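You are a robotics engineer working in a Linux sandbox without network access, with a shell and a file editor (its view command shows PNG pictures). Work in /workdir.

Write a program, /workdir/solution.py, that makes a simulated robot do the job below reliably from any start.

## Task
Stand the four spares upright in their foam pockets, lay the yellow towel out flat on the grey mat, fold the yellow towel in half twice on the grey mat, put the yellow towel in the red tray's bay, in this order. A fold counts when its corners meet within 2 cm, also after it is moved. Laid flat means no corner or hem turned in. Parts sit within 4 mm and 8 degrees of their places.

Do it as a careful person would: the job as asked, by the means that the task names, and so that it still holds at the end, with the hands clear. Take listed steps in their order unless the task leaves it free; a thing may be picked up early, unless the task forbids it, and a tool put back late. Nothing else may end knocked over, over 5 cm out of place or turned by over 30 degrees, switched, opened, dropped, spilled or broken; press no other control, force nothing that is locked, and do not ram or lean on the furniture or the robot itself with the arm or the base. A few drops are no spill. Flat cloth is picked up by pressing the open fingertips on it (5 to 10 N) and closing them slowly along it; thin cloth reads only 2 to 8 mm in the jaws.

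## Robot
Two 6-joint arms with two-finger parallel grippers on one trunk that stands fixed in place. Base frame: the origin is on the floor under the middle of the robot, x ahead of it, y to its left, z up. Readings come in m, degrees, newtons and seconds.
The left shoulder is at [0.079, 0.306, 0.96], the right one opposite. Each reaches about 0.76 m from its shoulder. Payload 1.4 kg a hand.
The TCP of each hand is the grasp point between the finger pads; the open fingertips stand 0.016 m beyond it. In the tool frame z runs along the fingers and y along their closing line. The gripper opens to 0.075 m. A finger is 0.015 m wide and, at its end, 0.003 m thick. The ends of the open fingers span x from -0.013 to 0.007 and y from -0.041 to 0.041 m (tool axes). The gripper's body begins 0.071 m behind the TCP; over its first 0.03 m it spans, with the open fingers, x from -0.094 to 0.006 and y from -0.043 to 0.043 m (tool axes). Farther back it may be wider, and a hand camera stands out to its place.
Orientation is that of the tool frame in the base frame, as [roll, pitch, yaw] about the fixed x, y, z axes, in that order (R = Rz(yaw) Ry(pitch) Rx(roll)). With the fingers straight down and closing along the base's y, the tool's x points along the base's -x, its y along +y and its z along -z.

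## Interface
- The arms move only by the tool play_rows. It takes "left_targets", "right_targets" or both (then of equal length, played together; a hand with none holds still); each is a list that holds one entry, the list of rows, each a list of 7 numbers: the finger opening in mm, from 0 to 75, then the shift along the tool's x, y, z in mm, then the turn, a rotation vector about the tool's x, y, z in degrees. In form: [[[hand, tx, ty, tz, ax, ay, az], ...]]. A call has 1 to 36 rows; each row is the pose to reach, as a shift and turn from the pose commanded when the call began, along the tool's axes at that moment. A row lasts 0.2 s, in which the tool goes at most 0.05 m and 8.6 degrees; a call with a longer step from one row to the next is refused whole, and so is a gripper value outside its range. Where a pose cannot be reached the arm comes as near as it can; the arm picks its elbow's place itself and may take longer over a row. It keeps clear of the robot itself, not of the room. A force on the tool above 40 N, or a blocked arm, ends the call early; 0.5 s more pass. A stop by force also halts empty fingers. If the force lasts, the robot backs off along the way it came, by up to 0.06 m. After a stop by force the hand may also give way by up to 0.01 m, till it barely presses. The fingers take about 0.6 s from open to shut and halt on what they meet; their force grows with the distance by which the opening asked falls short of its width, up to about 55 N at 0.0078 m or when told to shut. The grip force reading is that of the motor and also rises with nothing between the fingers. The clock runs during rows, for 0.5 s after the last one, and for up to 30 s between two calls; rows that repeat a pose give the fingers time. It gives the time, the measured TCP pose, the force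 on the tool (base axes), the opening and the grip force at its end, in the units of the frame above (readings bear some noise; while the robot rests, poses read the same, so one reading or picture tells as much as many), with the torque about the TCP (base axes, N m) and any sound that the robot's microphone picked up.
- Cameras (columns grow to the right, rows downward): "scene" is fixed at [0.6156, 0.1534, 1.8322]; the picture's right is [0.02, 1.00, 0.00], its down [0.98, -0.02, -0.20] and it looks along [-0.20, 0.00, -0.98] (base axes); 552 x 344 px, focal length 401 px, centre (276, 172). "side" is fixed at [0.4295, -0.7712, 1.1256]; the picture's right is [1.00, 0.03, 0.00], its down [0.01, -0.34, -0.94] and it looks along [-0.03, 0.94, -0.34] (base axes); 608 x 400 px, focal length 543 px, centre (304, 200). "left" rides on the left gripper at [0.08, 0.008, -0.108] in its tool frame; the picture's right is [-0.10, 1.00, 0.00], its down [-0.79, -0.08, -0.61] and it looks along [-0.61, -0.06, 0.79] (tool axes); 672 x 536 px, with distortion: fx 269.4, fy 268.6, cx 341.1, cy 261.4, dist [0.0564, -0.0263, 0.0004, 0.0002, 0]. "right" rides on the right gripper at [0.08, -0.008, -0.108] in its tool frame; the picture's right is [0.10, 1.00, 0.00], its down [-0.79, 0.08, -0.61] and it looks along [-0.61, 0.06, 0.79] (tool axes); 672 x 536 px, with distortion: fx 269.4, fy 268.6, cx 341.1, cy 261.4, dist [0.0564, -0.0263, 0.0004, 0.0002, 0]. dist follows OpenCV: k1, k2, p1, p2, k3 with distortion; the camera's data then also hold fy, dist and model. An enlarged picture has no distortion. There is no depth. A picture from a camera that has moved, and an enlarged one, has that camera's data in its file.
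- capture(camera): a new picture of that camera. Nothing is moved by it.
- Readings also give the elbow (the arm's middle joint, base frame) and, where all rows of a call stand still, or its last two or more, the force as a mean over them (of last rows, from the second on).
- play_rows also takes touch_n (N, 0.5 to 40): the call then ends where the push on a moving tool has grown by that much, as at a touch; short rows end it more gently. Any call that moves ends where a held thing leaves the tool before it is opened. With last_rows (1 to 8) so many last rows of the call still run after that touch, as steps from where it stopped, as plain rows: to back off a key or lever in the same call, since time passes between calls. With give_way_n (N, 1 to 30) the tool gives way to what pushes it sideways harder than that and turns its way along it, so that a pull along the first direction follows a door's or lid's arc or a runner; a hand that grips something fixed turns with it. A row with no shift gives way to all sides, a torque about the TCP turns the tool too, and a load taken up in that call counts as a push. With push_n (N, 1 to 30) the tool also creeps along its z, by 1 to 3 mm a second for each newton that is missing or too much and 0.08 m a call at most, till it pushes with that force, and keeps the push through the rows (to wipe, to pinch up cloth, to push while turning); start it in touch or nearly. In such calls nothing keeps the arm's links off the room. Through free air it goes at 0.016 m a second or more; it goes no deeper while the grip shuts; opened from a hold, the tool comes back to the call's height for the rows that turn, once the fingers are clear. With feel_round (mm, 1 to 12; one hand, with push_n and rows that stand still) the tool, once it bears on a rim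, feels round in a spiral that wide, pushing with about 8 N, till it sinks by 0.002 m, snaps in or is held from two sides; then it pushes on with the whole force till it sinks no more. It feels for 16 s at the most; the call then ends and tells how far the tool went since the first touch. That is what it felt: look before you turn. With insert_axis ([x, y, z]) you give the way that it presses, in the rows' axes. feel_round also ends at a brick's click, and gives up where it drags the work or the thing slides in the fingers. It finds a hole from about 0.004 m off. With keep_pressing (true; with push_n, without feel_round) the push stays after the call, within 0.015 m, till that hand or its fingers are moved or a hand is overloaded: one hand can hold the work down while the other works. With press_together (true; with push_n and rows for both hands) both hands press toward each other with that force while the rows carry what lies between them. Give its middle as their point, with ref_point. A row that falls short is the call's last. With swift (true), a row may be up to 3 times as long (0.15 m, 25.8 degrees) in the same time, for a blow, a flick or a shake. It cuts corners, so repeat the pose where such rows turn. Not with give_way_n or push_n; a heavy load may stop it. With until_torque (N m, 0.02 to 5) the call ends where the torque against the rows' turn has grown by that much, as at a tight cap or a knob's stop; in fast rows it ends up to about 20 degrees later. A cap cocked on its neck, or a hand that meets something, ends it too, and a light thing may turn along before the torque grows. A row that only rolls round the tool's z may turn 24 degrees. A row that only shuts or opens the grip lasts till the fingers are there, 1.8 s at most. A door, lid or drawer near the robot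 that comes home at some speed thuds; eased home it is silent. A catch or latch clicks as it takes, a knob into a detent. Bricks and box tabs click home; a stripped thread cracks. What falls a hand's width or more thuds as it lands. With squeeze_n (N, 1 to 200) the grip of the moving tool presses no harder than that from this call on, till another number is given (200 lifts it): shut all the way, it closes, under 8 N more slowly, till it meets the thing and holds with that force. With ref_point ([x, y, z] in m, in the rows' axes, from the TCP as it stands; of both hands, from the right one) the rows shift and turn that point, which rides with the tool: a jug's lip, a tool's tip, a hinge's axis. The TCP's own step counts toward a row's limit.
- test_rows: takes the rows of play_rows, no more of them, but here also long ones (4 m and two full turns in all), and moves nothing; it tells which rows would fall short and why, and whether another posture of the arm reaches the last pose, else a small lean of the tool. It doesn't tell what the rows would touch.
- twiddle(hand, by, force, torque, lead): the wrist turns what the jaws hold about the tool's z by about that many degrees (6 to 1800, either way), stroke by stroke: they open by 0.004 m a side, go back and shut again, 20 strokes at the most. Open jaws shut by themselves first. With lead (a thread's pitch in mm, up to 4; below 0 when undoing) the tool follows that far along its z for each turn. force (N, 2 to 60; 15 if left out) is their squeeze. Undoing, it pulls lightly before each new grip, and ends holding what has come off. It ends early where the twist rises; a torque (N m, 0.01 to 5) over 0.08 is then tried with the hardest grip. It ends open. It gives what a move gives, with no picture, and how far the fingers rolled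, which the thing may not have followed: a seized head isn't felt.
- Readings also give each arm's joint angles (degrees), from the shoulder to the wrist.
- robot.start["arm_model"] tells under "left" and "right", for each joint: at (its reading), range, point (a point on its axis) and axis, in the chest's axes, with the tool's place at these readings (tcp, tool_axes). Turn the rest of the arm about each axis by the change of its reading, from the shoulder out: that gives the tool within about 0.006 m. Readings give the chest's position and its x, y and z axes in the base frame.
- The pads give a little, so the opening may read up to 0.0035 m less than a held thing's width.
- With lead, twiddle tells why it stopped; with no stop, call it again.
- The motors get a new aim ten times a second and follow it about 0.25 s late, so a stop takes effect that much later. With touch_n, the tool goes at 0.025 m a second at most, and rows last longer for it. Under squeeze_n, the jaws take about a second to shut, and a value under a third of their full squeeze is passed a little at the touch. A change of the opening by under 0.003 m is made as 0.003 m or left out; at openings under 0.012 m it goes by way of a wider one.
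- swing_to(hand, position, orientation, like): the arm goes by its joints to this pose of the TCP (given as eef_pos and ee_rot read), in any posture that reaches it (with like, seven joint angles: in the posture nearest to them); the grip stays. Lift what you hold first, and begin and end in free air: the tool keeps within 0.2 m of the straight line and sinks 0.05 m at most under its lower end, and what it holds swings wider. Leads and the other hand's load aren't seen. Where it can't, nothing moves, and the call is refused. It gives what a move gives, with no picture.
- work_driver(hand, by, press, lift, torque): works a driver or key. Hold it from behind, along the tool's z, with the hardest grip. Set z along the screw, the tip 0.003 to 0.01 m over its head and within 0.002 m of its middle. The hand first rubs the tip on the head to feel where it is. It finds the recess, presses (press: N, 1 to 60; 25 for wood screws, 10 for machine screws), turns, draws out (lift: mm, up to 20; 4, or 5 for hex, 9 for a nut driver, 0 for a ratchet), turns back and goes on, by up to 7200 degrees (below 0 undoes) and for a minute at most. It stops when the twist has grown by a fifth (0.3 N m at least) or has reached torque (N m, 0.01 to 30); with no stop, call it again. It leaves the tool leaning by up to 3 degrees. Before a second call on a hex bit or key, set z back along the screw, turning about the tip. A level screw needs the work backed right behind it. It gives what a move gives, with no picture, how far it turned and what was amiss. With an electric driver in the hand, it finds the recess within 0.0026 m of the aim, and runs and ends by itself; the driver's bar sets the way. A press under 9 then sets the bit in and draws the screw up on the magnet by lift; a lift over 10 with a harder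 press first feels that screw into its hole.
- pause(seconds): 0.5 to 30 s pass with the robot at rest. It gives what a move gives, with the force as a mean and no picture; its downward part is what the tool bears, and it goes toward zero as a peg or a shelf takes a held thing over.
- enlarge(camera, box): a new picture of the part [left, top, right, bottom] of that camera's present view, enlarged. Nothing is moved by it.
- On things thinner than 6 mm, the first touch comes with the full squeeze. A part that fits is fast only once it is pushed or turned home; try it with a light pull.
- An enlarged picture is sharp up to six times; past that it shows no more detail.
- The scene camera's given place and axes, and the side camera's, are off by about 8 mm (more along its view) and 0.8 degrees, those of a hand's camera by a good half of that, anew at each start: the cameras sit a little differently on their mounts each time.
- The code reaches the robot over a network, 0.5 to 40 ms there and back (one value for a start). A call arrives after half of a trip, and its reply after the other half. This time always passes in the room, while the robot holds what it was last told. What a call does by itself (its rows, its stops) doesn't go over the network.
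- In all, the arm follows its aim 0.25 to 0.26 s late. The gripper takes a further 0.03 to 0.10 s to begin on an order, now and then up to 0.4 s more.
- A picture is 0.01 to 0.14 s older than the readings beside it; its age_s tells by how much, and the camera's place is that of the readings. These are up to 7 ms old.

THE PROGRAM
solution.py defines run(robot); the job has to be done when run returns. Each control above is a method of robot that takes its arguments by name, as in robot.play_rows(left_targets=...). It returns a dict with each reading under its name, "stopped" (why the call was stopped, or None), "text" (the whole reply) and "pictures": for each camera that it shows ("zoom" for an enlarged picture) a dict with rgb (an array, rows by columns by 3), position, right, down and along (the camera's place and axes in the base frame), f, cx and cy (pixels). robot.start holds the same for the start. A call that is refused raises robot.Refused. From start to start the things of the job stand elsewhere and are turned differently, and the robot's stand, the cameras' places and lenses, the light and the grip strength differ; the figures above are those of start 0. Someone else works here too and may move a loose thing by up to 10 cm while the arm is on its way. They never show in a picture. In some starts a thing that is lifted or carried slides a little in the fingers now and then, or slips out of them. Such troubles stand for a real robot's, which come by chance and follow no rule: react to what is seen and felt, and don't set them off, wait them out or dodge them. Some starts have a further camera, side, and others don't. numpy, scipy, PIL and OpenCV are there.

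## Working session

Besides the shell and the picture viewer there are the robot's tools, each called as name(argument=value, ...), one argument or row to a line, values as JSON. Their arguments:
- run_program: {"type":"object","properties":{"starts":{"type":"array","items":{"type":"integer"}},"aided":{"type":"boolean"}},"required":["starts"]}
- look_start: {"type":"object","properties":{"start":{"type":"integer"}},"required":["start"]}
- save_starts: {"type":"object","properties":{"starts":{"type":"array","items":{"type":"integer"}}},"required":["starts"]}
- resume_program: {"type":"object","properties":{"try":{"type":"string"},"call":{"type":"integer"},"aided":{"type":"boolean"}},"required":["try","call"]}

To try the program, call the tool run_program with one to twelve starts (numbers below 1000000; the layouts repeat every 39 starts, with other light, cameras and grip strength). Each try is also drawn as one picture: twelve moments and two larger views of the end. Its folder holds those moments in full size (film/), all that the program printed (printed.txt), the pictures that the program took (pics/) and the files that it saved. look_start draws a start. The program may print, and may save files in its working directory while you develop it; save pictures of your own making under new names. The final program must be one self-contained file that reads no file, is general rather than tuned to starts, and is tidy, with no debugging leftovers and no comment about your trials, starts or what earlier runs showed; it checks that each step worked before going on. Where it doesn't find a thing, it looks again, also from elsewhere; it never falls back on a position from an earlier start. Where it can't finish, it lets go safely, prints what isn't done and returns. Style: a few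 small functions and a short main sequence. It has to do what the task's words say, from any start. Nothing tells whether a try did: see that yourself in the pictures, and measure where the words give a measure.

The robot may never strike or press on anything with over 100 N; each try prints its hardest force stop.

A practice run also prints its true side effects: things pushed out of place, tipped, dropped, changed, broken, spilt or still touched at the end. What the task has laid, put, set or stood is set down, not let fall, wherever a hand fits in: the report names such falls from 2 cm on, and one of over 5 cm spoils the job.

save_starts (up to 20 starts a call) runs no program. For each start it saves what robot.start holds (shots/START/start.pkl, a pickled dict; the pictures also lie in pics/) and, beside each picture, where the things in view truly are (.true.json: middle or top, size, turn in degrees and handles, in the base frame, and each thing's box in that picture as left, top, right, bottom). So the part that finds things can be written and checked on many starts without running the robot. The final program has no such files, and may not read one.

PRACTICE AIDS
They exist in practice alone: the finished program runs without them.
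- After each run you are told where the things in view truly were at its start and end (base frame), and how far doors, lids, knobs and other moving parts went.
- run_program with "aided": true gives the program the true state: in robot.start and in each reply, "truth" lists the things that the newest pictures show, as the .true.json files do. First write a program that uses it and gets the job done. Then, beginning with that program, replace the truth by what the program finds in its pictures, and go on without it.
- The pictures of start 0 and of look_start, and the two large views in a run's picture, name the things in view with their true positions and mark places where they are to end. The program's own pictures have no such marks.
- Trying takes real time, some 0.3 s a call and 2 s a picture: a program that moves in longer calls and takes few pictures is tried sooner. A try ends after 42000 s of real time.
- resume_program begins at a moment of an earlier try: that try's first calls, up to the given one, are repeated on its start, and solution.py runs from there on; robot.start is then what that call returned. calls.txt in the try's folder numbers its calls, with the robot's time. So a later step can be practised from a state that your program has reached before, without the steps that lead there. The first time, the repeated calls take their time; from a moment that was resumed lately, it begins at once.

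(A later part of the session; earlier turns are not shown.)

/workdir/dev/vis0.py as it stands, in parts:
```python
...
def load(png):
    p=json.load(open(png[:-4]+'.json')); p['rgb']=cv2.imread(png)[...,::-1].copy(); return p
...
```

```bash
cd /workdir; for f in dev/lib.py dev/aid.py dev/fake.py dev/t5.py dev/t15.py dev/t16.py dev/t18.py dev/show.py dev/lg.sh dev/fl.sh; do echo "### $f"; cat $f; done
```

```text
### dev/lib.py
import sys,glob,json,re,pickle; sys.path[:0]=['/workdir/dev','/workdir']
for _f in sorted(glob.glob('/workdir/src/[a-z]_*.py')): exec(compile(open(_f).read(),_f,'exec'))
from mont import mont
from vis0 import load,truth
np.set_printoptions(precision=4,suppress=True,linewidth=200)
def note(*a): pass
PAL={GREY:(128,128,128),DARK:(30,30,30),WHITE:(255,255,255),WOOD:(130,180,220),RED:(0,0,255),PALE:(150,200,120),YELLOW:(0,220,255),GREEN:(0,160,0),BLUE:(255,60,0),NAVY:(120,40,0),AMBER:(0,130,255)}
def paint(v):
    im=np.zeros(v.rgb.shape,np.uint8)
    for k,c in PAL.items(): im[v.classes==k]=c
    return im
def bgr(v): return v.rgb[...,::-1].astype(np.uint8).copy()
def dots(im,uv,c=(255,0,255),r=1,s=1):
    for u in np.asarray(uv).reshape(-1,2): cv2.circle(im,(int(((u[0]+.5)*s-.5)*16),int(((u[1]+.5)*s-.5)*16)),int(16*r),c,-1,cv2.LINE_AA,4)
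    return im
class Obj: pass
def old_grey(f,B):
    d=f.rsplit('/',1)[0]; tag=f.split('_')[-1][:-4]
    if tag=='near': tag=glob.glob(f"{d}/v{int(f.split('/v')[-1][:3])-1:03d}_*")[0].split('_')[-1][:-4]
    k=pickle.load(open(sorted(glob.glob(f'{d}/v*_{tag}.pkl'))[0],'rb')); return View(k['picture'],k['pose']).find_grey(B.mat.centre,0.42)
def kept(f):
    k=pickle.load(open(f,'rb')); B=Bench.__new__(Bench); B.eye=k['bench']['eye']
    for n in ('mat','tray','board'): setattr(B,n,Rect(*k['bench'][n]))
    v=View(k['picture'],k['pose']); v.classify(k['grey'] if 'grey' in k else old_grey(f,B))
    return k,B,v
def gain(im): return np.clip(im*min(3,230/np.percentile(im,99)),0,255).astype(np.uint8)
def own_corners(k,B):
    M=np.array(k['truth']['grey mat']['top']); return B.mat.centre+(np.array(k['truth']['yellow towel']['own_corners'])-M)@B.mat.axes.T
### dev/aid.py
LOOKS=True
def which(robot):
    import glob,json
    f=robot.start['pictures']['scene']['position']
    for d in glob.glob('/workdir/shots/*/pics/000_scene.json'):
        if np.allclose(json.load(open(d))['position'],f,atol=1e-4): return int(d.split('/')[3])
def to_bench(rig,P):
    M=np.array(rig.truth['grey mat']['top']); return rig.bench.mat.centre+(np.array(P)-M)@rig.bench.mat.axes.T
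def report(rig,o):
    b=o.box(); s=f"box {(b.size*1000).round()} at {((b.centre-rig.bench.mat.centre)[:2]*1000).round()} yaw {np.degrees(b.yaw):.1f} area {o.area/np.prod(TOWEL_SIZE):.3f}"
    t=getattr(rig,'truth',{}).get('yellow towel')
    if t:
        C=to_bench(rig,t['own_corners']); s+=f" TRUE {np.round((C-rig.bench.mat.centre)*1000).astype(int).tolist()} open {t['lies_open']} d01,12,23,30,02,13={[round(1000*norm((C[i]-C[j])[:2])) for i,j in ((0,1),(1,2),(2,3),(3,0),(0,2),(1,3))]}"
    note('TOWEL',rig.kept,rig.t,s)
def rel(rig,p): return np.round((p-rig.bench.mat.centre)*1000).astype(int).tolist()
def glance(rig,tag):
    rig.call('enlarge',camera='scene',box=[0,0,*rig.scene['rgb'].shape[1::-1]])
    t=getattr(rig,'truth',{}).get('yellow towel')
    if t: note('GLANCE',tag,rig.t,rel(rig,to_bench(rig,t['own_corners'])),{h:(rel(rig,a.pose[0]),a.width) for h,a in rig.arm.items() if a.opening==0})
def true_part(rig,name):
    t=rig.truth[name]; return to_bench(rig,t['centre']),t
### dev/fake.py
exec(open('/workdir/dev/lib.py').read())
exec(open('/workdir/dev/aid.py').read()); LOOKS=False
VERB=[0]
def note(*a):
    if VERB[0] or not str(a[0]).startswith('   '): print(*a)
class Fake:
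    def __init__(s,k):
        s.start=pickle.load(open(f'/workdir/shots/{k}/start.pkl','rb')); s.t=0; s.w={h:0.075 for h in HANDS}; s.rig=None; s.maxspan=1; s.pos={}
    def play_rows(s,**kw):
        r={'stopped':None}; n=0
        for h in HANDS:
            a=s.rig.arm[h]
            if h not in s.pos: s.pos[h]=[a.command,a.q.copy()]
            if h+'_targets' in kw:
                rows=np.array(kw[h+'_targets'][0]); n=len(rows); assert n<=36
                d=np.diff(np.vstack([np.zeros(7),rows]),axis=0); assert np.linalg.norm(d[:,1:4],axis=1).max()<50.01 and np.linalg.norm(d[:,4:],axis=1).max()<8.7*1.6,'step'
                (p,R),q=s.pos[h]; tcp=p-FINGERTIP*R[:,2]; row=rows[-1]; R2=R@turn(np.radians(row[4:])); pose=(tcp+R@row[1:4]/1000+FINGERTIP*R2[:,2],R2)
                qq=q
                for row in rows:
                    R3=R@turn(np.radians(row[4:])); qc=a.stated.solve((tcp+R@row[1:4]/1000+FINGERTIP*R3[:,2],R3),qq,a.stated.range); qq=qc
                    q=np.clip(q,qc-a.sag-SLACK+BACKLASH,qc-a.sag+SLACK-BACKLASH)
                s.pos[h]=[pose,q]; s.w[h]=max(row[0]/1000,0.003)
            q=s.pos[h][1]; p,R=a.stated.pose(q)[0]; ang=np.zeros(7); ang[JOINTS]=np.degrees(q)
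            r.update({h+'_eef_pos':p-FINGERTIP*R[:,2],h+'_ee_rot':Rotation.from_matrix(R).as_euler('xyz',degrees=True),h+'_joint angles':ang,h+'_grip_width':s.w[h],h+'_gripper_force':50,h+'_force':[0,0,0]})
        s.t+=0.2*n+0.5; r['t']=round(s.t,1); return r
def true_bench(k):
    T=truth(k); B=Bench.__new__(Bench); B.eye=None
    B.mat=Rect(T['grey mat']['top'],0,MAT_SIZE); B.tray=Rect(at_height(T['red call-out tray']['centre'],TRAY_RIM),0,TRAY_SIZE); B.board=Rect(at_height(T['narrow spares board']['centre'],BOARD_TOP),np.radians(T['narrow spares board']['yaw']+90),BOARD_SIZE)
    return B,T
def fake_rig(k):
    f=Fake(k); rig=Rig(f); f.rig=rig; rig.bench,rig.T=true_bench(k); rig.look=lambda h:None; rig.overview=lambda *a:None; rig.kept=0; rig.t=0
    move=rig.move
    def mv(ways,*a,**kw):
        r=move(ways,*a,**kw)
        for h,w in ways.items():
            for g in (w if isinstance(w,list) else [w]):
                p,R=rig.arm[h].nearest(g)
                if norm(p-g[0])>0.003: print('  UNREACHED',h,g[0],round(norm(p-g[0]),3))
        return r
    rig.move=mv
    return rig
### dev/t5.py
exec(open('/workdir/dev/fake.py').read())
RealOutline=Outline; SH=[None]
def Outline(view,height=0):
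    P=SH[0]; P=np.array(P() if callable(P) else P); P=np.c_[P[:,:2],np.full(len(P),TABLE+LAYER)]; o=RealOutline.__new__(RealOutline); ring=np.vstack([P,P[:1]])
    a=np.cross(P,np.roll(P,-1,0))[:,2].sum()/2; ring=ring[::int(np.sign(a))]; o.area=abs(a)
    way=np.r_[0,np.cumsum(np.linalg.norm(np.diff(ring,axis=0),axis=1))]; o.points=np.transpose([np.interp(np.arange(0,way[-1],0.002),way,c) for c in ring.T]); o.centre=o.points.mean(0); o.exposure=lambda c,e:np.random.rand(); return o
P=dict(tab1=0.016,inset2=0.05,tab2=0.022,tab3=0.03)
def glance(*a): pass
spans=[]
def kite():
    h=[h for h in HANDS if holds_cloth(rig.arm[h])][0]; sg=SIDE[h]; tip=rig.arm[h].pose[0][:2]-0.3*unit([0.22,0.26*sg])
    return tip+np.array([(0,0),(0,.1),(.1,.2),(.15,.15),(.1,0)])*[1,sg]
gap0=Line.gap
def gap(s):
    if not hasattr(s,'lim'): s.lim=spans.pop(0)
    return min(gap0(s),s.lim)
Line.gap=gap
tu=take_upper_flap
def take_upper_flap(rig,line):
    SH[0]=w+np.array([(.06,-.22),(.06,.22),(-.15,.07),(-.1,.0),(-.15,-.07)]); return tu(rig,line)
tl=take_lowest_corner
def take_lowest_corner(rig,h):
    SH[0]=kite; return tl(rig,h)
for k in map(int,sys.argv[1:]):
    rig=fake_rig(k); M=rig.bench.mat.centre[:2]; W=work_centre(rig); w=W[:2]; print('=====',k,M,W)
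    spans[:]=[0.23,0.46,0.35,0.35]
    try:
        for shape,f in ((M+np.array([(-.028,-.164),(-.02,-.09),(0.02,0),(0,.08),(-.1,.07),(-.12,0),(-.1,-.15)]),lambda r,o:spread_towel(r,o,[])),(Rect(W,0.2,(.275,.37)).corners(),lambda r,o:spread_towel(r,o,[])),(Rect(W,0.02,(.28,.378)).corners(),fold_away),(Rect(W+(.07,0,0),0.02,(.14,.378)).corners(),fold_across),(Rect(W+(.07,-.09,0),0.02,(.14,.19)).corners(),stow)):
            SH[0]=shape; f(rig,see_towel(rig))
    except Trouble as e: print('END',e)
    print('time',rig.t)
### dev/t15.py
exec(open('/workdir/dev/lib.py').read())
for k in (6,9,16,19,2,7,14,17,3,13,21,22):
    for h,ns in (('left',(1,3,5)),('right',(2,4,6))):
        Ks=[pickle.load(open(glob.glob(f'runs/013_start{k}/v{n:03d}_*.pkl')[0],'rb')) for n in ns]
        a=Obj(); a.reading=Ks[-1]['arms'][h]['reading']; a.width=Ks[-1]['arms'][h]['width']
        print(k,h,(Arm.finger_offset(a,[K['picture'] for K in Ks])*1000).round(1),end='   ')
    print()
ims=[]
for k in range(26):
    S=pickle.load(open(f'shots/{k}/start.pkl','rb')); T=truth(k); B=Bench(S['pictures']['scene']); M=np.array(T['grey mat']['top'])
    rel=lambda p:B.mat.local(p)[:2]
    print(k,B.support,'mat',((B.mat.centre-M)[:2]*1000).round(),'tray',((rel(B.tray.centre)-(T['red call-out tray']['centre']-M)[:2])*1000).round(),round(np.degrees(B.tray.yaw-B.mat.yaw),1),'board',((rel(B.board.centre)-(T['narrow spares board']['centre']-M)[:2])*1000).round(),round(np.degrees(B.board.yaw-B.mat.yaw)-T['narrow spares board']['yaw']-90,1))
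for k in (6,9,16,14,17,21):
    for n in (7,13,18,20):
        K,B,v=kept(glob.glob(f'runs/013_start{k}/v{n:03d}_*.pkl')[0]); ims.append(cv2.resize(paint(v),(450,300),interpolation=cv2.INTER_AREA))
cv2.imwrite('v/a.png',mont(ims,4))
### dev/t16.py
exec(open('/workdir/dev/lib.py').read())
TN={'crimp box':'crimp box','flux jar':'flux jar','solder reel':'small solder reel','capacitor':'white run capacitor'}
NEAR={'solder reel':14,'flux jar':18,'crimp box':22,'capacitor':24}
ims=[]
def draw(v,s,pose,half=0.045,size=300):
    u=v.project(pose[0]); sc=size/2/(half*v.focal[0]/norm(v.pose[0]-pose[0])); M=np.float32([[sc,0,size/2-sc*u[0]],[0,sc,size/2-sc*u[1]]])
    im=cv2.warpAffine(gain(bgr(v)),M,(size,size),flags=cv2.INTER_CUBIC); e=moved_edges(s.edges(placed(inverse(pose),v.pose[0])),pose)
    return dots(im,v.project(e[:,:3])@M[:,:2].T+M[:,2],(255,0,255),1)
if __name__=='__main__':
  for k in map(int,sys.argv[1:]):
    G=lambda n:kept(glob.glob(f'runs/013_start{k}/v{n:03d}_*.pkl')[0])
    K,B,v=G(7); ground=Terrain(B); others=[]; M=np.array(K['truth']['grey mat']['top'])
    for s in make_spares():
        t=K['truth'][TN[s.name]]; c=B.mat.centre+(np.array(t['centre'])-M)@B.mat.axes.T
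        t0=time.time(); ok=s.find(v,ground,others=others); dt=time.time()-t0
        if not ok: print(k,s.name,'NOT FOUND'); continue
        others.append(s.pose[0]); mid=lambda p:p[0]+p[1][:,2]*(0.004 if s.name=='capacitor' else 0)
        line=f"{k} {s.name:12s} tilt {t['tilt']:2d} | scene {((mid(s.pose)-c)*1000).round(1)} {np.degrees(tilt(s.pose[1][:,2])):.0f} L{s.likeness(v,s.pose):.2f} {dt:.2f}s"
        K2,B2,w=G(NEAR[s.name]); t0=time.time(); ok=s.find(w,ground,near=s.pose[0])
        if not ok: print(line,'NEAR NOT FOUND'); continue
        p=s.fit(w,s.pose); dt=time.time()-t0
        print(line,f"| near {((mid(s.pose)-c)*1000).round(1)} {np.degrees(tilt(s.pose[1][:,2])):.0f} | fit {((mid(p)-c)*1000).round(1)} {np.degrees(tilt(p[1][:,2])):.1f} L{s.likeness(w,p):.2f} {dt:.2f}s")
        ims.append(draw(w,s,p))
  cv2.imwrite('v/a.png',mont(ims,6))
### dev/t18.py
exec(open('/workdir/dev/lib.py').read())
S=make_spares(); res={}
def rims(s,y=None,play=POCKET_PLAY):
    ring=section(s.size+play)+Y*s.pocket; return edge_rows(ring,np.roll(ring,-1,0),[DULL]*32,[DULL]*32)
E=np.vstack([rims(s) for s in S]); ids=np.repeat(range(4),32)
for k in (6,9,16,19,2,7,14,17,3,13,21,22):
    for n in (8,16,20):
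        K,B,v=kept(glob.glob(f'runs/013_start{k}/v{n:03d}_*.pkl')[0]); f=B.foam; px=norm(v.pose[0]-f.centre)/v.focal[0]
        p,sup=fit_pose(v,E,(f.centre,f.axes),spread(.003,.003,.003 if n>8 else .0002,.005,.005,.01),np.int32(np.array([.005,.003,.0015,.0008,.0005])/px+2))
        print(k,n,((p[0]-f.centre)*1000).round(1),np.degrees(angle_of(p[1]@f.axes.T)).round(2),round(sup,2))
        e=moved_edges(E,p); q=v.project(e[:,:3]); al=v.project(e[:,:3]+1e-3*e[:,3:6])-q; nn=al[:,::-1]*[-1,1]/np.linalg.norm(al,axis=1,keepdims=True); off,found=v.edge_offsets(q,nn,*e[:,6:].T.astype(int),4)
        hit=(v.on_level(q+off[:,None]*nn,p[0][2])-v.on_level(q,p[0][2]))@p[1]; out=np.cross(E[:,3:6],Z)
        for i in range(4):
            m=found&(ids==i)
            if m.sum()>20: res.setdefault((i,n==8),[]).append(np.linalg.lstsq(np.c_[out[m,:2],np.ones(m.sum())],(hit[m]*out[m]).sum(1),rcond=None)[0]*1000)
for key in sorted(res): print(S[key[0]].name,key[1],np.median(res[key],0).round(2),len(res[key]))
### dev/show.py
import sys,pickle,glob,cv2,numpy as np
sys.path[:0]=['/workdir']
from mont import mont
def show(d,ids,cols=4,size=400,out='v/a.png',gain=True):
    ims=[]
    for f in sorted(glob.glob(d+'/v*.pkl')):
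        n=int(f.split('/v')[-1][:3]); tag=f.split('_')[-1][:-4]
        if n in ids or tag in ids:
            k=pickle.load(open(f,'rb')); im=k['picture']['rgb'][...,::-1].copy()
            if gain: im=np.clip(im*min(3,230/np.percentile(im,99)),0,255).astype(np.uint8)
            im=cv2.resize(im,None,fx=size/im.shape[1],fy=size/im.shape[1],interpolation=cv2.INTER_AREA)
            cv2.putText(im,f"{d.split('start')[-1]}:{n} {tag} t={k['t']}",(3,14),0,0.45,(0,0,255),1); ims.append(im)
    return ims
if __name__=='__main__':
    cols=int(sys.argv[1]); size=int(sys.argv[2]); ims=[]
    for spec in sys.argv[3:]:
        d,ids=spec.split(':'); ids=[int(i) if i.isdigit() else i for i in ids.split(',')]
        ims+=show('runs/'+d,ids,size=size)
    cv2.imwrite('v/a.png',mont(ims,cols))
### dev/lg.sh
for d in "$@"; do echo "== $d"; grep -E "^(TOWEL|STOP|SHORT|TROUBLE|END|flat|stretch|STOWED)" runs/$d/log.txt | awk '/^TOWEL/{o=$0; sub(/.*open /,"",o); split(o,a," "); s=s" |"$2"@"int($3)":"a[1]; next} /^stretch/{s=s" span"$3; next} /^flat/{next} {s=s" <"substr($0,1,60)">"} END{print s}'; done
### dev/fl.sh
for d in "$@"; do echo "== $d"; awk '/^PARAMS/{p=1; print prev; print} /^TOWEL/{prev=$0} /^STOWED/{p=0} p&&/^(TOWEL|FOLD|GLANCE|TROUBLE)/{print}' runs/$d/log.txt | sed -E 's/np.float64//g; s/d01,12,23,30,02,13=/d=/; s/ at \[[^]]*\]//; s/ area [0-9.]+//; s/ open [0-9.]+//; s/, /,/g; s/ +/ /g' | cut -c1-190; done
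```

View /workdir/start0/pics/000_scene.png

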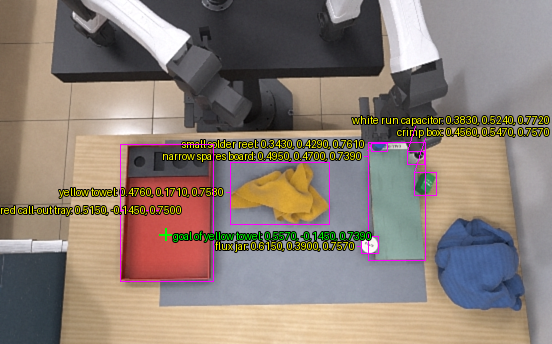

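```bash
cd /workdir; for d in runs/013_start*; do echo $d $(grep "   look" $d/log.txt | awk '{printf "%s%s ", substr($2,1,1), $3}'); done; grep -h "   look" runs/013_start*/log.txt | awk '$3<45' | head -40; cat dev/t17.py | head -50
```

```text
runs/013_start13 l256 r237 l109 r130 l146 r112 l221 r60 l81 r141 l115 l88
runs/013_start14 l216 r253 l91 r134 l123 r151 l112 r114 l52 r128 l58 l106 l116 r83 l87 l58 r133 l113 r158 l116 r103 l71 r114 l131 r123 l101 r113 l89 l70 l77 l83 l38 r102 r67 r77 r191 r159 r88 l43 l73 l17 l17 l82 l81 l23
runs/013_start16 l223 r234 l109 r129 l147 r94 l94 r113 l26 r105 l104 l62 l118 r29 l86 l76 r85 r87 l111 r111 l96 r96 l79 r95 l120 r92 l87 r79 l103 l54 l71 l79 l62 r67 r44 r30 r176 r90 l51 r78 r52 r53 r76 r79 r80 r74 r38 r47 l56
runs/013_start17 l197 r229 l91 r131 l122 r128 l183 r56 l103 r127 l108 l110 l106 r77 r60 l81 r46 l113 r131 l122 r137 l138 r126 l137 r129 l103 r99 l110 r89 l106 r130 l106 r117 l137 l81 l104 l88 l93 r98 r101 r87 r40 r112
runs/013_start19 l195 r224 l109 r132 l130 r121 l116 r111 l18 r123 l83 l82 l94 r72 r67 l49 l72 l40 r66 r49 l61 r106 l99 r137 l33 r63 l40 r44 l85 r103 l85 r87 l93 l66 l65 l72 l55 r89 r45 r31 r176 r138
runs/013_start2 l252 r251 l125 r73 l148 r73 l187 r118 l17 r130 l113 l101 l72 r98 r109 l43 r109 l8 l72 l66 r73 r119 l82 r99 l69 r98 l68 r99 l103 r3 l68 r80 l101 l70 l47 l79 l40 r27 r115 r68 r1 r38
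runs/013_start21 l245 r215 l105 r109 l153 r93 l186 r96 l102 r142 l86 l69
runs/013_start22 l211 r244 l102 r132 l140 r155 l143 r93 l80 r137 l112 l143
runs/013_start3 l217 r219 l91 r132 l128 r122 l103 r73 l98 r146 l151 l104
runs/013_start6 l233 r244 l90 r126 l131 r125 l151 r115 l111 r138 l106 l93 r109 l52 r82 l44 r125 l58 r82 l52 r95 r88 r87 r81 r71 l60
runs/013_start7 l255 r185 l107 r130 l138 r95 l98 r102 l109 r131 l90 l93 l127 r81 r105 l104 l68 l90 r112 r70 l126 r124 l116 r103 l104 r93 l146 r135 l126 r134 l121 l59 l82 l100 l38 r107 r94 r126 r112 r119
runs/013_start9 l208 r219 l82 r119 l127 r112 l112 r122 l61 r126 l87 l92 l107 r58 r62 l77 l89 r107 r65 l125 r67 l60 r53 l68 r44 l117 r139 l59 r52 l52 r60 l123 r113 l107 r85 l82 l65 r54
   look left 38 d [-0.1  0.3 -0.3] [ 0.2 -0.  -0.1] sd [1.  1.  1.4]
   look left 43 d [0.1 0.4 0.7] [ 0.1 -0.  -0.2] sd [1.1 0.8 1.3]
   look left 17 d [0. 0. 0.] [ 0.1 -0.1  0. ] sd [1.2 1.2 1.5]
   look left 17 d [0. 0. 0.] [ 0.1 -0.1  0. ] sd [1.2 1.2 1.5]
   look left 23 d [0.1 0.3 0.2] [ 0.1 -0.1 -0. ] sd [0.9 1.  1.2]
   look left 26 d [ 0.6  1.1 -0.6] [0.1 0.  0.1] sd [1.7 1.7 1. ]
   look right 29 d [ 0.  -1.3  0.1] [-0.1  0.1  0. ] sd [2.3 1.3 2.7]
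   look right 44 d [-0.   1.1  1.3] [-0.1 -0.2  0.2] sd [1.8 0.4 0.9]
   look right 30 d [0.5 0.2 0.9] [ 0.1 -0.1  0. ] sd [2.  1.5 1.3]
   look right 38 d [0.5 0.4 1.2] [ 0.1 -0.1  0. ] sd [1.6 1.1 0.7]
   look right 40 d [-2.5  2.6 -2.9] [ 0.1  0.6 -0. ] sd [1.3 1.5 1.8]
   look left 18 d [0. 0. 0.] [-0.3  0.2  0. ] sd [3.2 2.1 1.8]
   look left 40 d [ 0.4 -3.2 -0.1] [-0.4 -0.1 -0. ] sd [2.1 1.6 1.2]
   look left 33 d [0.1 0.4 0.5] [-0.1 -0.1  0.2] sd [1.5 0.7 1.4]
   look left 40 d [-0.1  0.1  0.8] [-0.  -0.   0.2] sd [1.5 0.6 1.2]
   look right 44 d [-0.3 -0.7 -0. ] [0.  0.1 0.1] sd [1.4 0.3 0.9]
   look right 31 d [ 0.2 -0.1  0.3] [-0.1 -0.   0. ] sd [1.9 1.9 0.9]
   look left 17 d [0. 0. 0.] [ 0.  -0.3 -0. ] sd [1.2 1.4 1.3]
   look left 43 d [ 2.5 -1.8  0.4] [-0.3 -0.5 -0.2] sd [2.3 1.7 1.4]
   look left 8 d [0. 0. 0.] [0.1 0.  0. ] sd [3.4 3.  2.1]
   look right 3 d [0. 0. 0.] [-0.  0.  0.] sd [1.9 3.2 2.1]
   look left 40 d [0.4 0.9 0.4] [-0.  -0.   0.1] sd [1.9 1.  1.2]
   look right 27 d [-0.7  1.9  2.5] [ 0.4 -0.1  0.2] sd [1.9 2.1 2. ]
   look right 1 d [0. 0. 0.] [ 0. -0.  0.] sd [2.2 2.2 1.8]
   look right 38 d [-0.1  0.3 -0.6] [-0.2 -0.1 -0.1] sd [2.2 1.  1.7]
   look left 44 d [-0.4  0.6 -0.2] [0.1 0.1 0.1] sd [2.1 2.2 2. ]
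   look left 38 d [-0.1  0.7 -0.8] [0.2 0.1 0. ] sd [1.5 0.9 1.2]
   look right 44 d [-0.9 -0.6 -1.5] [-0.2  0.3  0.1] sd [2.  0.5 1.3]
exec(open('/workdir/dev/t16.py').read().split("if __name__")[0])
from scipy.optimize import least_squares
def residual(v,s,pose,reach=5):
    e=moved_edges(s.edges(placed(inverse(pose),v.pose[0])),pose); px=v.project(e[:,:3]); al=v.project(e[:,:3]+1e-3*e[:,3:6])-px
    n=al[:,::-1]*[-1,1]/np.linalg.norm(al,axis=1,keepdims=True); off,found=v.edge_offsets(px,n,*e[:,6:].T.astype(int),reach); return off,found
def mk(name,x):
    if name=='flux jar': return Spare(name,(x[0],x[0],x[1]),0,WHITE,[(x[3],0,HONEY),(x[3],x[2],HONEY),(1,x[2]+.001,WHITE),(1,1,WHITE),(0,1,WHITE)])
    if name=='capacitor': return Spare(name,(x[0],x[0],x[1]),0,WHITE,[(1,0,WHITE),(1,1,WHITE),(x[2],1,WHITE),(x[2],x[3],DARK),(0,x[3],DARK)])
    if name=='solder reel': return Spare(name,(x[0],x[0],x[1]),0,BLUE,[(1,0,BLUE),(1,x[2],BLUE),(1,0.8,0),(1,1-x[2],ANY&~BLUE),(1,1,BLUE),(0,1,BLUE)])
    return Spare(name,tuple(x),0,GREEN,[(1,0,GREEN),(1,1,GREEN),(0,1,GREEN)])
X0={'flux jar':([.0418,.034,.76,.98],[.0003,.0005,.015,.01]),'capacitor':([.030,.048,.88,1.03],[.0003,.0007,.015,.012]),'solder reel':([.036,.034,.07],[.0003,.0005,.012]),'crimp box':([.052,.028,.032],[.0003]*3)}
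IDX={'solder reel':9,'flux jar':10,'crimp box':11,'capacitor':12}
for name in sys.argv[1:]:
    data=[]; x=np.array(X0[name][0]); st=np.array(X0[name][1]); s=mk(name,x)
    for k in (6,9,16,19,2,7,14,17,3,13,21,22):
        for n in (NEAR[name],IDX[name]):
            K,B,v=kept(glob.glob(f'runs/013_start{k}/v{n:03d}_*.pkl')[0]); t=K['truth'][TN[name]]; M=np.array(K['truth']['grey mat']['top']); c=B.mat.centre+(np.array(t['centre'])-M)@B.mat.axes.T
            if t['tilt'] not in (0,90) or (name,k) in (('flux jar',13),('flux jar',14),('solder reel',22)): continue
            if t['tilt']==90: s.find(v,Terrain(B),near=c); R=s.pose[1]; R=turn(np.cross(R[:,2],unit(at_height(R[:,2],0))))@R; c=at_height(s.pose[0],0.75)
            else: R=turn(Z*(np.radians(t['yaw']+90)+B.mat.yaw)); c[2]=BOARD_TOP+s.size[2]/2
            for reach in ((20,12,6),(6,4,3)):
                c=fit_pose(v,s.edges(placed(inverse((c,R)),v.pose[0])),(c,R),spread(.003,.003,.0008,.002,.002,.03),reach)[0]; c,R=c
            data.append((v,c,R,t['tilt']))
    def cost(x,show=False):
        s=mk(name,x); tot=0; Z_=[]
        for v,c,R,tl in data:
            z=0.75 if tl else BOARD_TOP+s.size[2]/2; p0=(at_height(c,z),R)
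            p,_=fit_pose(v,s.edges(placed(inverse(p0),v.pose[0])),p0,spread(.003,.003,.001,.004,.004,.03),(6,3)); off,f=residual(v,s,p)
            tot+=np.minimum(off[f]**2,2).mean()+0.03*((p[0][2]-z)/0.001)**2; Z_.append(round((p[0][2]-z)*1000,1))
        if show: print(name,x,round(tot/len(data),3),Z_)
        return tot
    best=cost(x,True)
    for it in range(5):
        for i in range(len(x)):
            for sg in (1,-1):
                y=x.copy(); y[i]+=sg*st[i]*(1 if it<3 else .5); c=cost(y)
                if c<best: best,x=c,y; break
    cost(x,True)
```

```bash
cd /workdir; python3 dev/t16.py 6 9 3 13 21 22 2>&1 | tail -30
```

```text
6 crimp box    tilt  0 | scene [1.5 0.6 2.6] 6 L0.95 0.07s | near [1.3 0.7 0.7] 84 | fit [ 0.4  0.7 -1.5] 84.1 L0.84 0.07s
6 flux jar     tilt  0 | scene [-0.8  1.5  0.9] 2 L0.88 0.34s | near [0.9 0.3 1.9] 5 | fit [0.2 0.1 1.4] 2.3 L0.89 0.09s
6 solder reel  tilt  0 | scene [-0.1  1.4  2.2] 13 L0.95 0.08s | near [0.7 0.4 2.2] 7 | fit [ 0.2 -0.1  0.3] 0.1 L0.94 0.07s
6 capacitor    tilt  0 | scene [ 2.3 -0.2  1.7] 8 L0.91 0.09s | near [ 1.5 -0.3  0.2] 1 | fit [-1.3 -1.2  4.7] 0.8 L0.90 0.08s
9 crimp box    tilt  0 | scene [ 1.  -0.5  0.6] 20 L0.95 0.07s | near [-0.7  0.  -1.4] 86 | fit [-1.4  0.7 -1. ] 82.3 L0.91 0.06s
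9 flux jar     tilt  0 | scene [-0.8  0.5  3.9] 12 L1.00 0.09s | near [-0.3 -0.4  2.5] 7 | fit [-0.8 -0.8  0.4] 2.4 L0.84 0.08s
9 solder reel  tilt  0 | scene [-1.3  0.3  2.4] 8 L0.98 0.08s | near [ 2.2 -0.3  5.2] 20 | fit [ 1.7 -0.7  4.2] 21.8 L0.84 0.07s
9 capacitor    tilt  0 | scene [0.3 1.4 0.8] 3 L0.90 0.25s | near [-0.5  0.   0. ] 0 | fit [-2.3 -0.6  3.4] 0.1 L0.94 0.08s
3 crimp box    tilt  0 | scene [1.  0.2 2.8] 6 L0.97 0.07s | near [1.5 0.  2.8] 6 | fit [ 0.5 -1.  -0.1] 0.6 L0.92 0.06s
3 flux jar     tilt  0 | scene [-0.8 -0.4  1.1] 3 L0.87 0.08s | near [ 0.2 -0.7  1.8] 5 | fit [ 0.1 -0.8 -0.4] 1.9 L0.92 0.09s
3 solder reel  tilt  0 | scene [-1.   0.4  0.5] 2 L0.91 0.09s | near [1.  0.8 1.5] 5 | fit [ 0.6  0.6 -1.5] 1.4 L0.95 0.08s
3 capacitor    tilt 90 | scene [-1.6  9.5  0.5] 92 L0.99 0.10s | near [-2.7 -1.6  3.8] 102 | fit [-2.5 -1.5  4.3] 98.7 L0.98 0.09s
13 crimp box    tilt 18 | scene [-1.8  1.3  4.9] 97 L0.88 0.07s | near [-0.9 -0.8  0.1] 24 | fit [-1.5 -0.9  1.3] 17.5 L0.93 0.07s
13 flux jar     tilt  0 | scene [-1.   0.9  2.3] 7 L0.88 0.19s | near [1.2 7.5 1.5] 4 | fit [ 1.3  7.4 -2. ] 1.8 L0.89 0.08s
13 solder reel  tilt  0 | scene [-3.  -0.4  3.9] 14 L1.00 0.08s | near [ 0.7 -0.7  0.8] 2 | fit [ 0.3 -0.4 -0.3] 0.1 L0.96 0.08s
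13 capacitor    tilt 90 | scene [0.4 2.8 5.5] 108 L1.00 0.10s | near [-1.9  3.6  1.9] 96 | fit [-2.6  1.8  4.4] 96.4 L0.95 0.09s
21 crimp box    tilt  0 | scene [-0.6  2.   1.7] 3 L0.94 0.07s | near [ 1.6  1.5 -0.8] 89 | fit [ 2.6  1.  -2.7] 82.6 L0.94 0.07s
21 flux jar     tilt  0 | scene [-1.4  1.   0.3] 3 L0.91 0.09s | near [-0.5  2.2  1. ] 3 | fit [-0.4  1.5  0.1] 2.0 L0.88 0.09s
21 solder reel  tilt  0 | scene [ 0.8 -1.6  2.3] 8 L0.87 0.09s | near [ 0.1 -0.6  0.5] 2 | fit [-0.3 -0.2 -1. ] 0.3 L0.96 0.08s
21 capacitor    tilt 90 | scene [-0.9 -0.6  0.9] 93 L1.00 0.10s | near [ 1.6  2.8 -0. ] 90 | fit [ 1.6  2.1 -1.2] 93.4 L0.96 0.09s
22 crimp box    tilt  0 | scene [-0.7  0.9  4.2] 11 L0.85 0.14s | near [ 0.8  1.5 -1.2] 89 | fit [-0.2 -1.4 -2.8] 84.2 L0.86 0.07s
22 flux jar     tilt 17 | scene [ 0.4 -1.1  0.6] 15 L0.86 0.09s | near [-0.4  0.3  0.9] 13 | fit [ 1.7  1.1 -2.8] 14.9 L0.96 0.09s
22 solder reel  tilt 90 | scene [-5.6  0.3  1.8] 83 L0.83 0.09s | near [ 0.1 -0.2  0.3] 89 | fit [ 1.3 -0.3 -3.5] 88.4 L0.95 0.08s
22 capacitor    tilt  0 | scene [-138.2  228.2  -19.9] 97 L1.00 0.35s NEAR NOT FOUND
```

View /workdir/v/a.png

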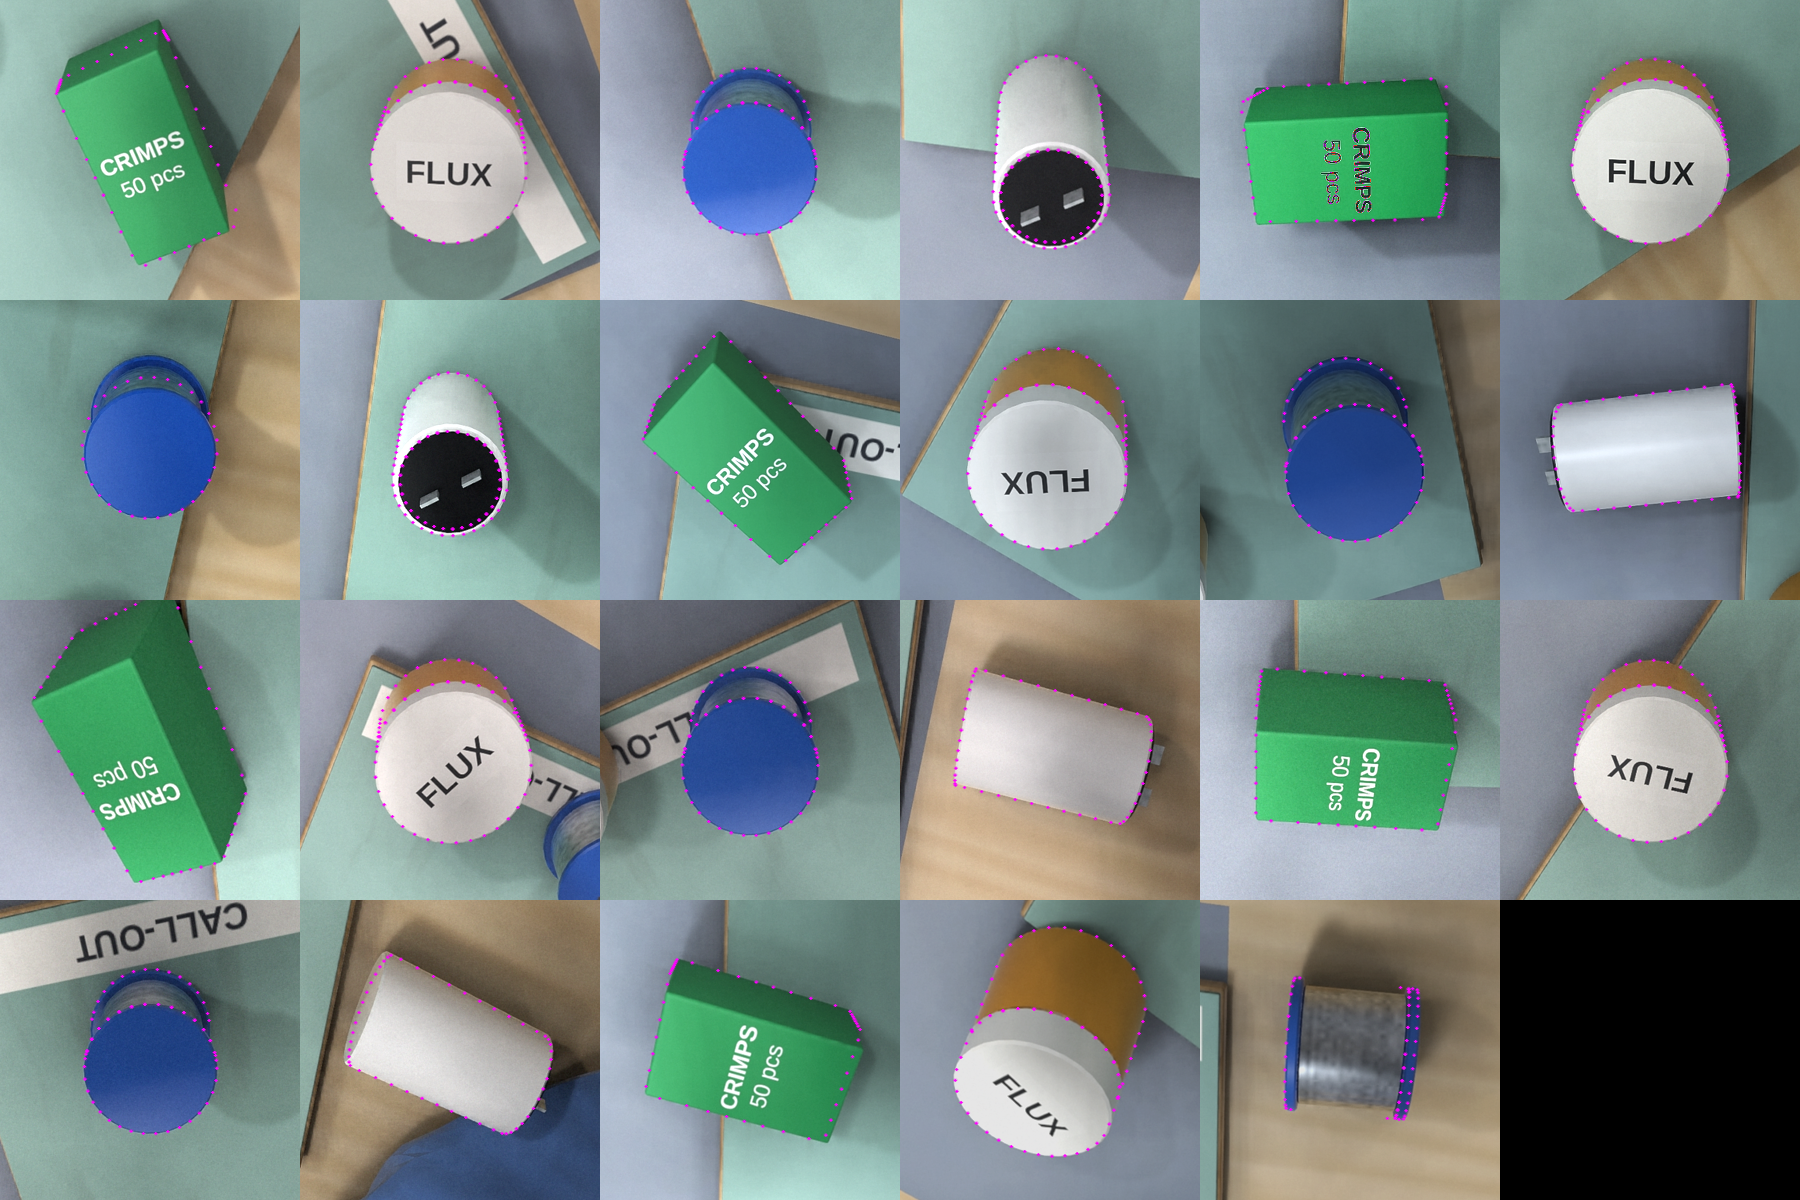

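```bash
cd /workdir; python3 - <<'E'
import pickle,glob
for f in sorted(glob.glob('runs/013_start6/v*.pkl'))[:32]:
    k=pickle.load(open(f,'rb')); p=k['picture']; print(f[-14:],p['rgb'].shape,round(p['f']),k['t'])
k=pickle.load(open('runs/013_start6/v007_zoom.pkl','rb'))
for n,t in k['truth'].items(): print(n,{a:b for a,b in t.items() if a not in('name','box')})
E
grep -n "swing_to" -r dev/*.py runs/*/calls.txt | head -5; head -30 runs/013_start3/calls.txt; cat runs/013_start3/log.txt | head -50
```

```text
/v001_left.pkl (536, 672, 3) 269 10.8
v002_right.pkl (536, 672, 3) 269 10.8
/v003_left.pkl (536, 672, 3) 269 13.1
v004_right.pkl (536, 672, 3) 269 13.1
/v005_left.pkl (536, 672, 3) 269 15.0
v006_right.pkl (536, 672, 3) 269 15.0
/v007_zoom.pkl (344, 552, 3) 754 19.3
/v008_zoom.pkl (344, 552, 3) 1474 19.3
/v009_zoom.pkl (344, 552, 3) 2067 19.3
/v010_zoom.pkl (344, 552, 3) 2151 19.3
/v011_zoom.pkl (344, 552, 3) 2067 19.3
/v012_zoom.pkl (344, 552, 3) 1965 19.3
/v013_left.pkl (536, 672, 3) 269 24.1
/v014_near.pkl (538, 672, 3) 1041 24.1
v015_right.pkl (536, 672, 3) 269 24.1
/v016_near.pkl (538, 672, 3) 748 24.1
/v017_left.pkl (536, 672, 3) 269 28.9
/v018_near.pkl (538, 672, 3) 1033 28.9
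v019_right.pkl (536, 672, 3) 269 28.9
/v020_near.pkl (538, 672, 3) 795 28.9
/v021_left.pkl (536, 672, 3) 269 32.2
/v022_near.pkl (538, 672, 3) 1041 32.2
/v023_left.pkl (536, 672, 3) 269 35.1
/v024_near.pkl (538, 672, 3) 954 35.1
/v025_zoom.pkl (344, 552, 3) 463 39.0
/v026_zoom.pkl (344, 552, 3) 730 39.0
v027_right.pkl (536, 672, 3) 269 44.1
/v028_zoom.pkl (344, 552, 3) 463 63.0
/v029_zoom.pkl (344, 552, 3) 704 63.0
/v030_left.pkl (536, 672, 3) 269 68.3
/v031_zoom.pkl (344, 552, 3) 463 99.8
/v032_zoom.pkl (344, 552, 3) 707 99.8
small solder reel {'centre': [0.376, 0.415, 0.761], 'size': [0.036, 0.036, 0.034], 'yaw': -134.0, 'tilt': 0, 'foot_top_z': [0.744, 0.778]}
flux jar {'centre': [0.261, 0.469, 0.761], 'size': [0.042, 0.042, 0.034], 'yaw': 152.0, 'tilt': 0, 'foot_top_z': [0.744, 0.778]}
crimp box {'centre': [0.39, 0.512, 0.76], 'size': [0.028, 0.052, 0.032], 'yaw': 140.0, 'tilt': 0, 'foot_top_z': [0.744, 0.776]}
white run capacitor {'centre': [0.541, 0.468, 0.772], 'size': [0.03, 0.03, 0.056], 'yaw': 127.0, 'tilt': 0, 'foot_top_z': [0.744, 0.8]}
yellow towel {'centre': [0.376, 0.171, 0.758], 'corners': [[0.415, 0.287, 0.741], [0.297, 0.236, 0.745], [0.378, 0.024, 0.743], [0.412, 0.021, 0.738]], 'top_z': 0.808, 'own_corners': [[0.392, 0.258, 0.738], [0.449, 0.165, 0.739], [0.412, 0.021, 0.738], [0.428, 0.234, 0.765]], 'lies_open': 0.26}
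grey mat {'top': [0.44, 0.185, 0.735], 'size': [0.7, 0.45], 'yaw': -90.0}
red tray's bay {'top': [0.457, -0.145, 0.739], 'size': [0.22, 0.266], 'yaw': -90.0}
red call-out tray {'centre': [0.415, -0.145, 0.75], 'size': [0.23, 0.36, 0.03], 'yaw': -90.0, 'tilt': 0, 'foot_top_z': [0.735, 0.765]}
narrow spares board {'centre': [0.397, 0.476, 0.739], 'size': [0.13, 0.32, 0.009], 'yaw': -85.0, 'tilt': 0, 'foot_top_z': [0.735, 0.744]}
insulating tape {'centre': [0.65, -0.54, 0.969], 'size': [0.062, 0.062, 0.019], 'yaw': 0.0, 'tilt': 0, 'foot_top_z': [0.96, 0.979]}
blue t-shirt {'centre': [0.576, 0.667, 0.781], 'corners': [[0.481, 0.747, 0.74], [0.459, 0.621, 0.745], [0.662, 0.579, 0.803], [0.678, 0.762, 0.75]], 'top_z': 0.876, 'own_corners': [[0.619, 0.765, 0.737], [0.6, 0.733, 0.736], [0.536, 0.764, 0.766], [0.55, 0.763, 0.739]], 'lies_open': 0.12, 'neck': [0.555, 0.608, 0.814]}
runs/006_start0/calls.txt:1:1 0.8 s swing_to
runs/006_start0/calls.txt:2:2 1.9 s swing_to
runs/006_start1/calls.txt:1:1 1.2 s swing_to
runs/006_start1/calls.txt:2:2 2.2 s swing_to
runs/006_start14/calls.txt:1:1 1.3 s swing_to
1 4.0 s play_rows
2 4.0 s capture
3 10.9 s play_rows
4 10.9 s capture
5 11.0 s capture
6 13.4 s play_rows
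7 13.5 s capture
8 13.6 s capture
9 15.4 s play_rows
10 15.4 s capture
11 15.5 s capture
12 19.4 s play_rows
13 19.4 s enlarge
14 19.5 s enlarge
15 19.5 s enlarge
16 19.6 s enlarge
17 19.6 s enlarge
18 19.6 s enlarge
19 25.0 s play_rows
20 25.0 s capture
21 25.1 s enlarge
22 25.1 s capture
23 25.2 s enlarge
24 29.0 s play_rows
25 29.0 s capture
26 29.1 s enlarge
27 29.1 s capture
28 29.2 s enlarge
29 33.2 s play_rows
30 33.2 s capture
   t=4.0 left p=[0.11223206 0.51518767 0.98144204] e=[-0.3  1.5  1.4] r=[ 0.8 -0.2 -0.5] tilt=1 F=[0.8 1.9 2. ] w=0.0751 g=0.1 dq=[-0.1 -0.4 -0.  -0.3 -0.  -0.6]
   t=4.0 right p=[ 0.2729 -0.3569  0.9783] e=[ 0.2 -0.3 -1.7] r=[-0.   0.6  0. ] tilt=1 F=[-2.1  1.4 -1.5] w=0.0751 g=0.0 dq=[ 0.1  0.6 -0.1  0.1  0.2  0.1]
   t=10.9 left p=[0.3983 0.2598 0.9349] e=[-0.9 -1.7 -0.1] r=[-0.6  0.5  0.4] tilt=1 F=[-5.6  0.4 -1.3] w=0.0751 g=0.1 dq=[-0.1  0.3 -0.4  0.5 -0.7  0.3]
   t=10.9 right p=[ 0.4016 -0.0586  0.9356] e=[ 2.3 -0.1  0.6] r=[ 0.6  0.2 -0.3] tilt=2 F=[-4.8 -4.2 -2. ] w=0.0751 g=0.0 dq=[-0.4  0.4 -0.8  0.3 -0.6 -0.1]
   look left 217 d [8.7 2.4 1.7] [ 2.2  0.6 -0.4] sd [0.7 0.7 0.5]
   view 1 left
   look right 219 d [6.  0.1 3.4] [-0.4 -1.9  2.9] sd [0.9 0.4 0.6]
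   view 2 right
   t=13.4 left p=[0.4492 0.2508 0.8648] e=[-0.1 -0.7 -0.2] r=[ 0.  -0.3 -0.4] tilt=0 F=[-0.4  0.   1.5] w=0.0751 g=0.2 dq=[ 0.2 -0.3  0.5 -0.5  0.  -0.3]
   t=13.4 right p=[ 0.4522 -0.0472  0.8674] e=[2.9 1.3 2.4] r=[ 0.2 -0.9  0.4] tilt=1 F=[-6.7 -3.8 -1. ] w=0.0751 g=0.1 dq=[ 0.1 -0.2 -0.4 -0.3  0.3 -0.3]
   look left 91 d [ 1.7  1.6 -0.6] [-0.  -0.2  0.3] sd [2.  1.7 0.8]
   view 3 left
   look right 132 d [ 3.7 -1.3  1.8] [ 0.4 -0.2 -0.7] sd [2.2 0.7 0.9]
   view 4 right
   t=15.4 left p=[0.4196 0.2526 0.844 ] e=[ 0.4  1.1 -1. ] r=[-0.1  0.1  0.7] tilt=0 F=[4.4 0.6 1. ] w=0.0751 g=0.0 dq=[-0.3  0.2 -0.  -0.1 -0.1  0.4]
   t=15.4 right p=[ 0.4179 -0.0489  0.8405] e=[-1.3 -0.4 -4.5] r=[-0.3  0.6 -0.7] tilt=1 F=[5.1 2.8 0.2] w=0.0751 g=0.1 dq=[-0.1  0.6  0.   0.  -0.1  0.6]
   look left 128 d [-0.6  0.1 -0.2] [ 0.3  0.2 -0.2] sd [0.8 1.  0.4]
   view 5 left
   look right 122 d [-4.4  2.3  0.3] [-0.3  0.1  0.4] sd [1.2 0.5 0.9]
   view 6 right
FINGERS left [[-2.5, -2.1, 0.4], [-2.2, -2.3, 0.6], [11.6, 6.4, -20.4]]
FINGERS right [[-0.8, -1.7, 3.1], [-1.9, -0.8, 2.3], [-2.4, -1.8, 1.3]]
   t=19.4 left p=[0.1114 0.5117 0.9786] e=[-1.2 -1.9 -1.4] r=[-0.9  0.3 -0.4] tilt=1 F=[ 0.4 -3.1 -2.2] w=0.0751 g=0.0 dq=[-0.   0.5  0.   0.5  0.1 -0.5]
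   t=19.4 right p=[ 0.2711 -0.3558  0.9826] e=[-1.6  0.8  2.6] r=[-0.2 -0.2  0.5] tilt=0 F=[ 0.6 -0.2 -2.3] w=0.0751 g=0.0 dq=[ 0.2 -0.6 -0.1  0.4  0.1 -0.2]
   view 7 zoom
   view 8 zoom
   view 9 zoom
   view 10 zoom
   view 11 zoom
   view 12 zoom
   t=25.0 left p=[0.5518 0.4634 0.8637] e=[ 0.7 -0.6  2.7] r=[ 0.  -0.3  0.2] tilt=13 F=[1.3 1.3 1.4] w=0.0751 g=0.1 dq=[ 0.1 -0.2 -0.2  0.1  0.   0.3]
   t=25.0 right p=[ 0.3329 -0.2475  0.848 ] e=[-2.7  1.1 -2. ] r=[0.2 0.7 0.1] tilt=1 F=[ 0.6 -0.1  2.1] w=0.0751 g=0.1 dq=[ 0.1  0.3  0.2  0.2 -0.2 -0. ]
   look left 103 d [ 2.4 -4.7 -0.9] [-0.7  0.1  0.2] sd [1.2 1.  2. ]
   view 13 left
   view 14 near
   look right 73 d [-4.  -1.   1.6] [-0.2 -0.4 -0.3] sd [0.7 1.3 0.7]
   view 15 right
   view 16 near
   t=29.0 left p=[0.5639 0.3947 0.8579] e=[-0.6  0.7 -3.1] r=[-0.1  0.3 -0.2] tilt=11 F=[6.3 2.2 1.7] w=0.0751 g=0.1 dq=[-0.1  0.3  0.1 -0.2 -0.  -0.3]
   t=29.0 right p=[ 0.3357 -0.1486  0.8691] e=[-0.7  0.  -0.9] r=[ 0.1  0.2 -0. ] tilt=0 F=[ 0.  -0.9  1.3] w=0.0751 g=0.1 dq=[-0.1  0.1  0.1 -0.  -0.2 -0. ]
   look left 98 d [-0.7 -0.4  0.4] [0.  0.1 0.3] sd [1.1 0.9 0.8]
   view 17 left
   view 18 near
   look right 146 d [ 0.1 -1.2 -0.2] [ 0.2 -0.1 -0.3] sd [0.7 0.7 1. ]
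   view 19 right
   view 20 near
   t=33.2 left p=[0.306 0.383 0.86 ] e=[-2.4  0.9  0. ] r=[-0.2  0.4  0.1] tilt=0 F=[ 0.3 -0.2  2. ] w=0.0751 g=0.1 dq=[-0.4  0.1 -0.   0.4 -0.  -0.2]
   look left 151 d [ 0.8 -0.3  2. ] [-0.  -0.4 -0.5] sd [0.4 0.8 1.1]
   view 21 left
   view 22 near
```

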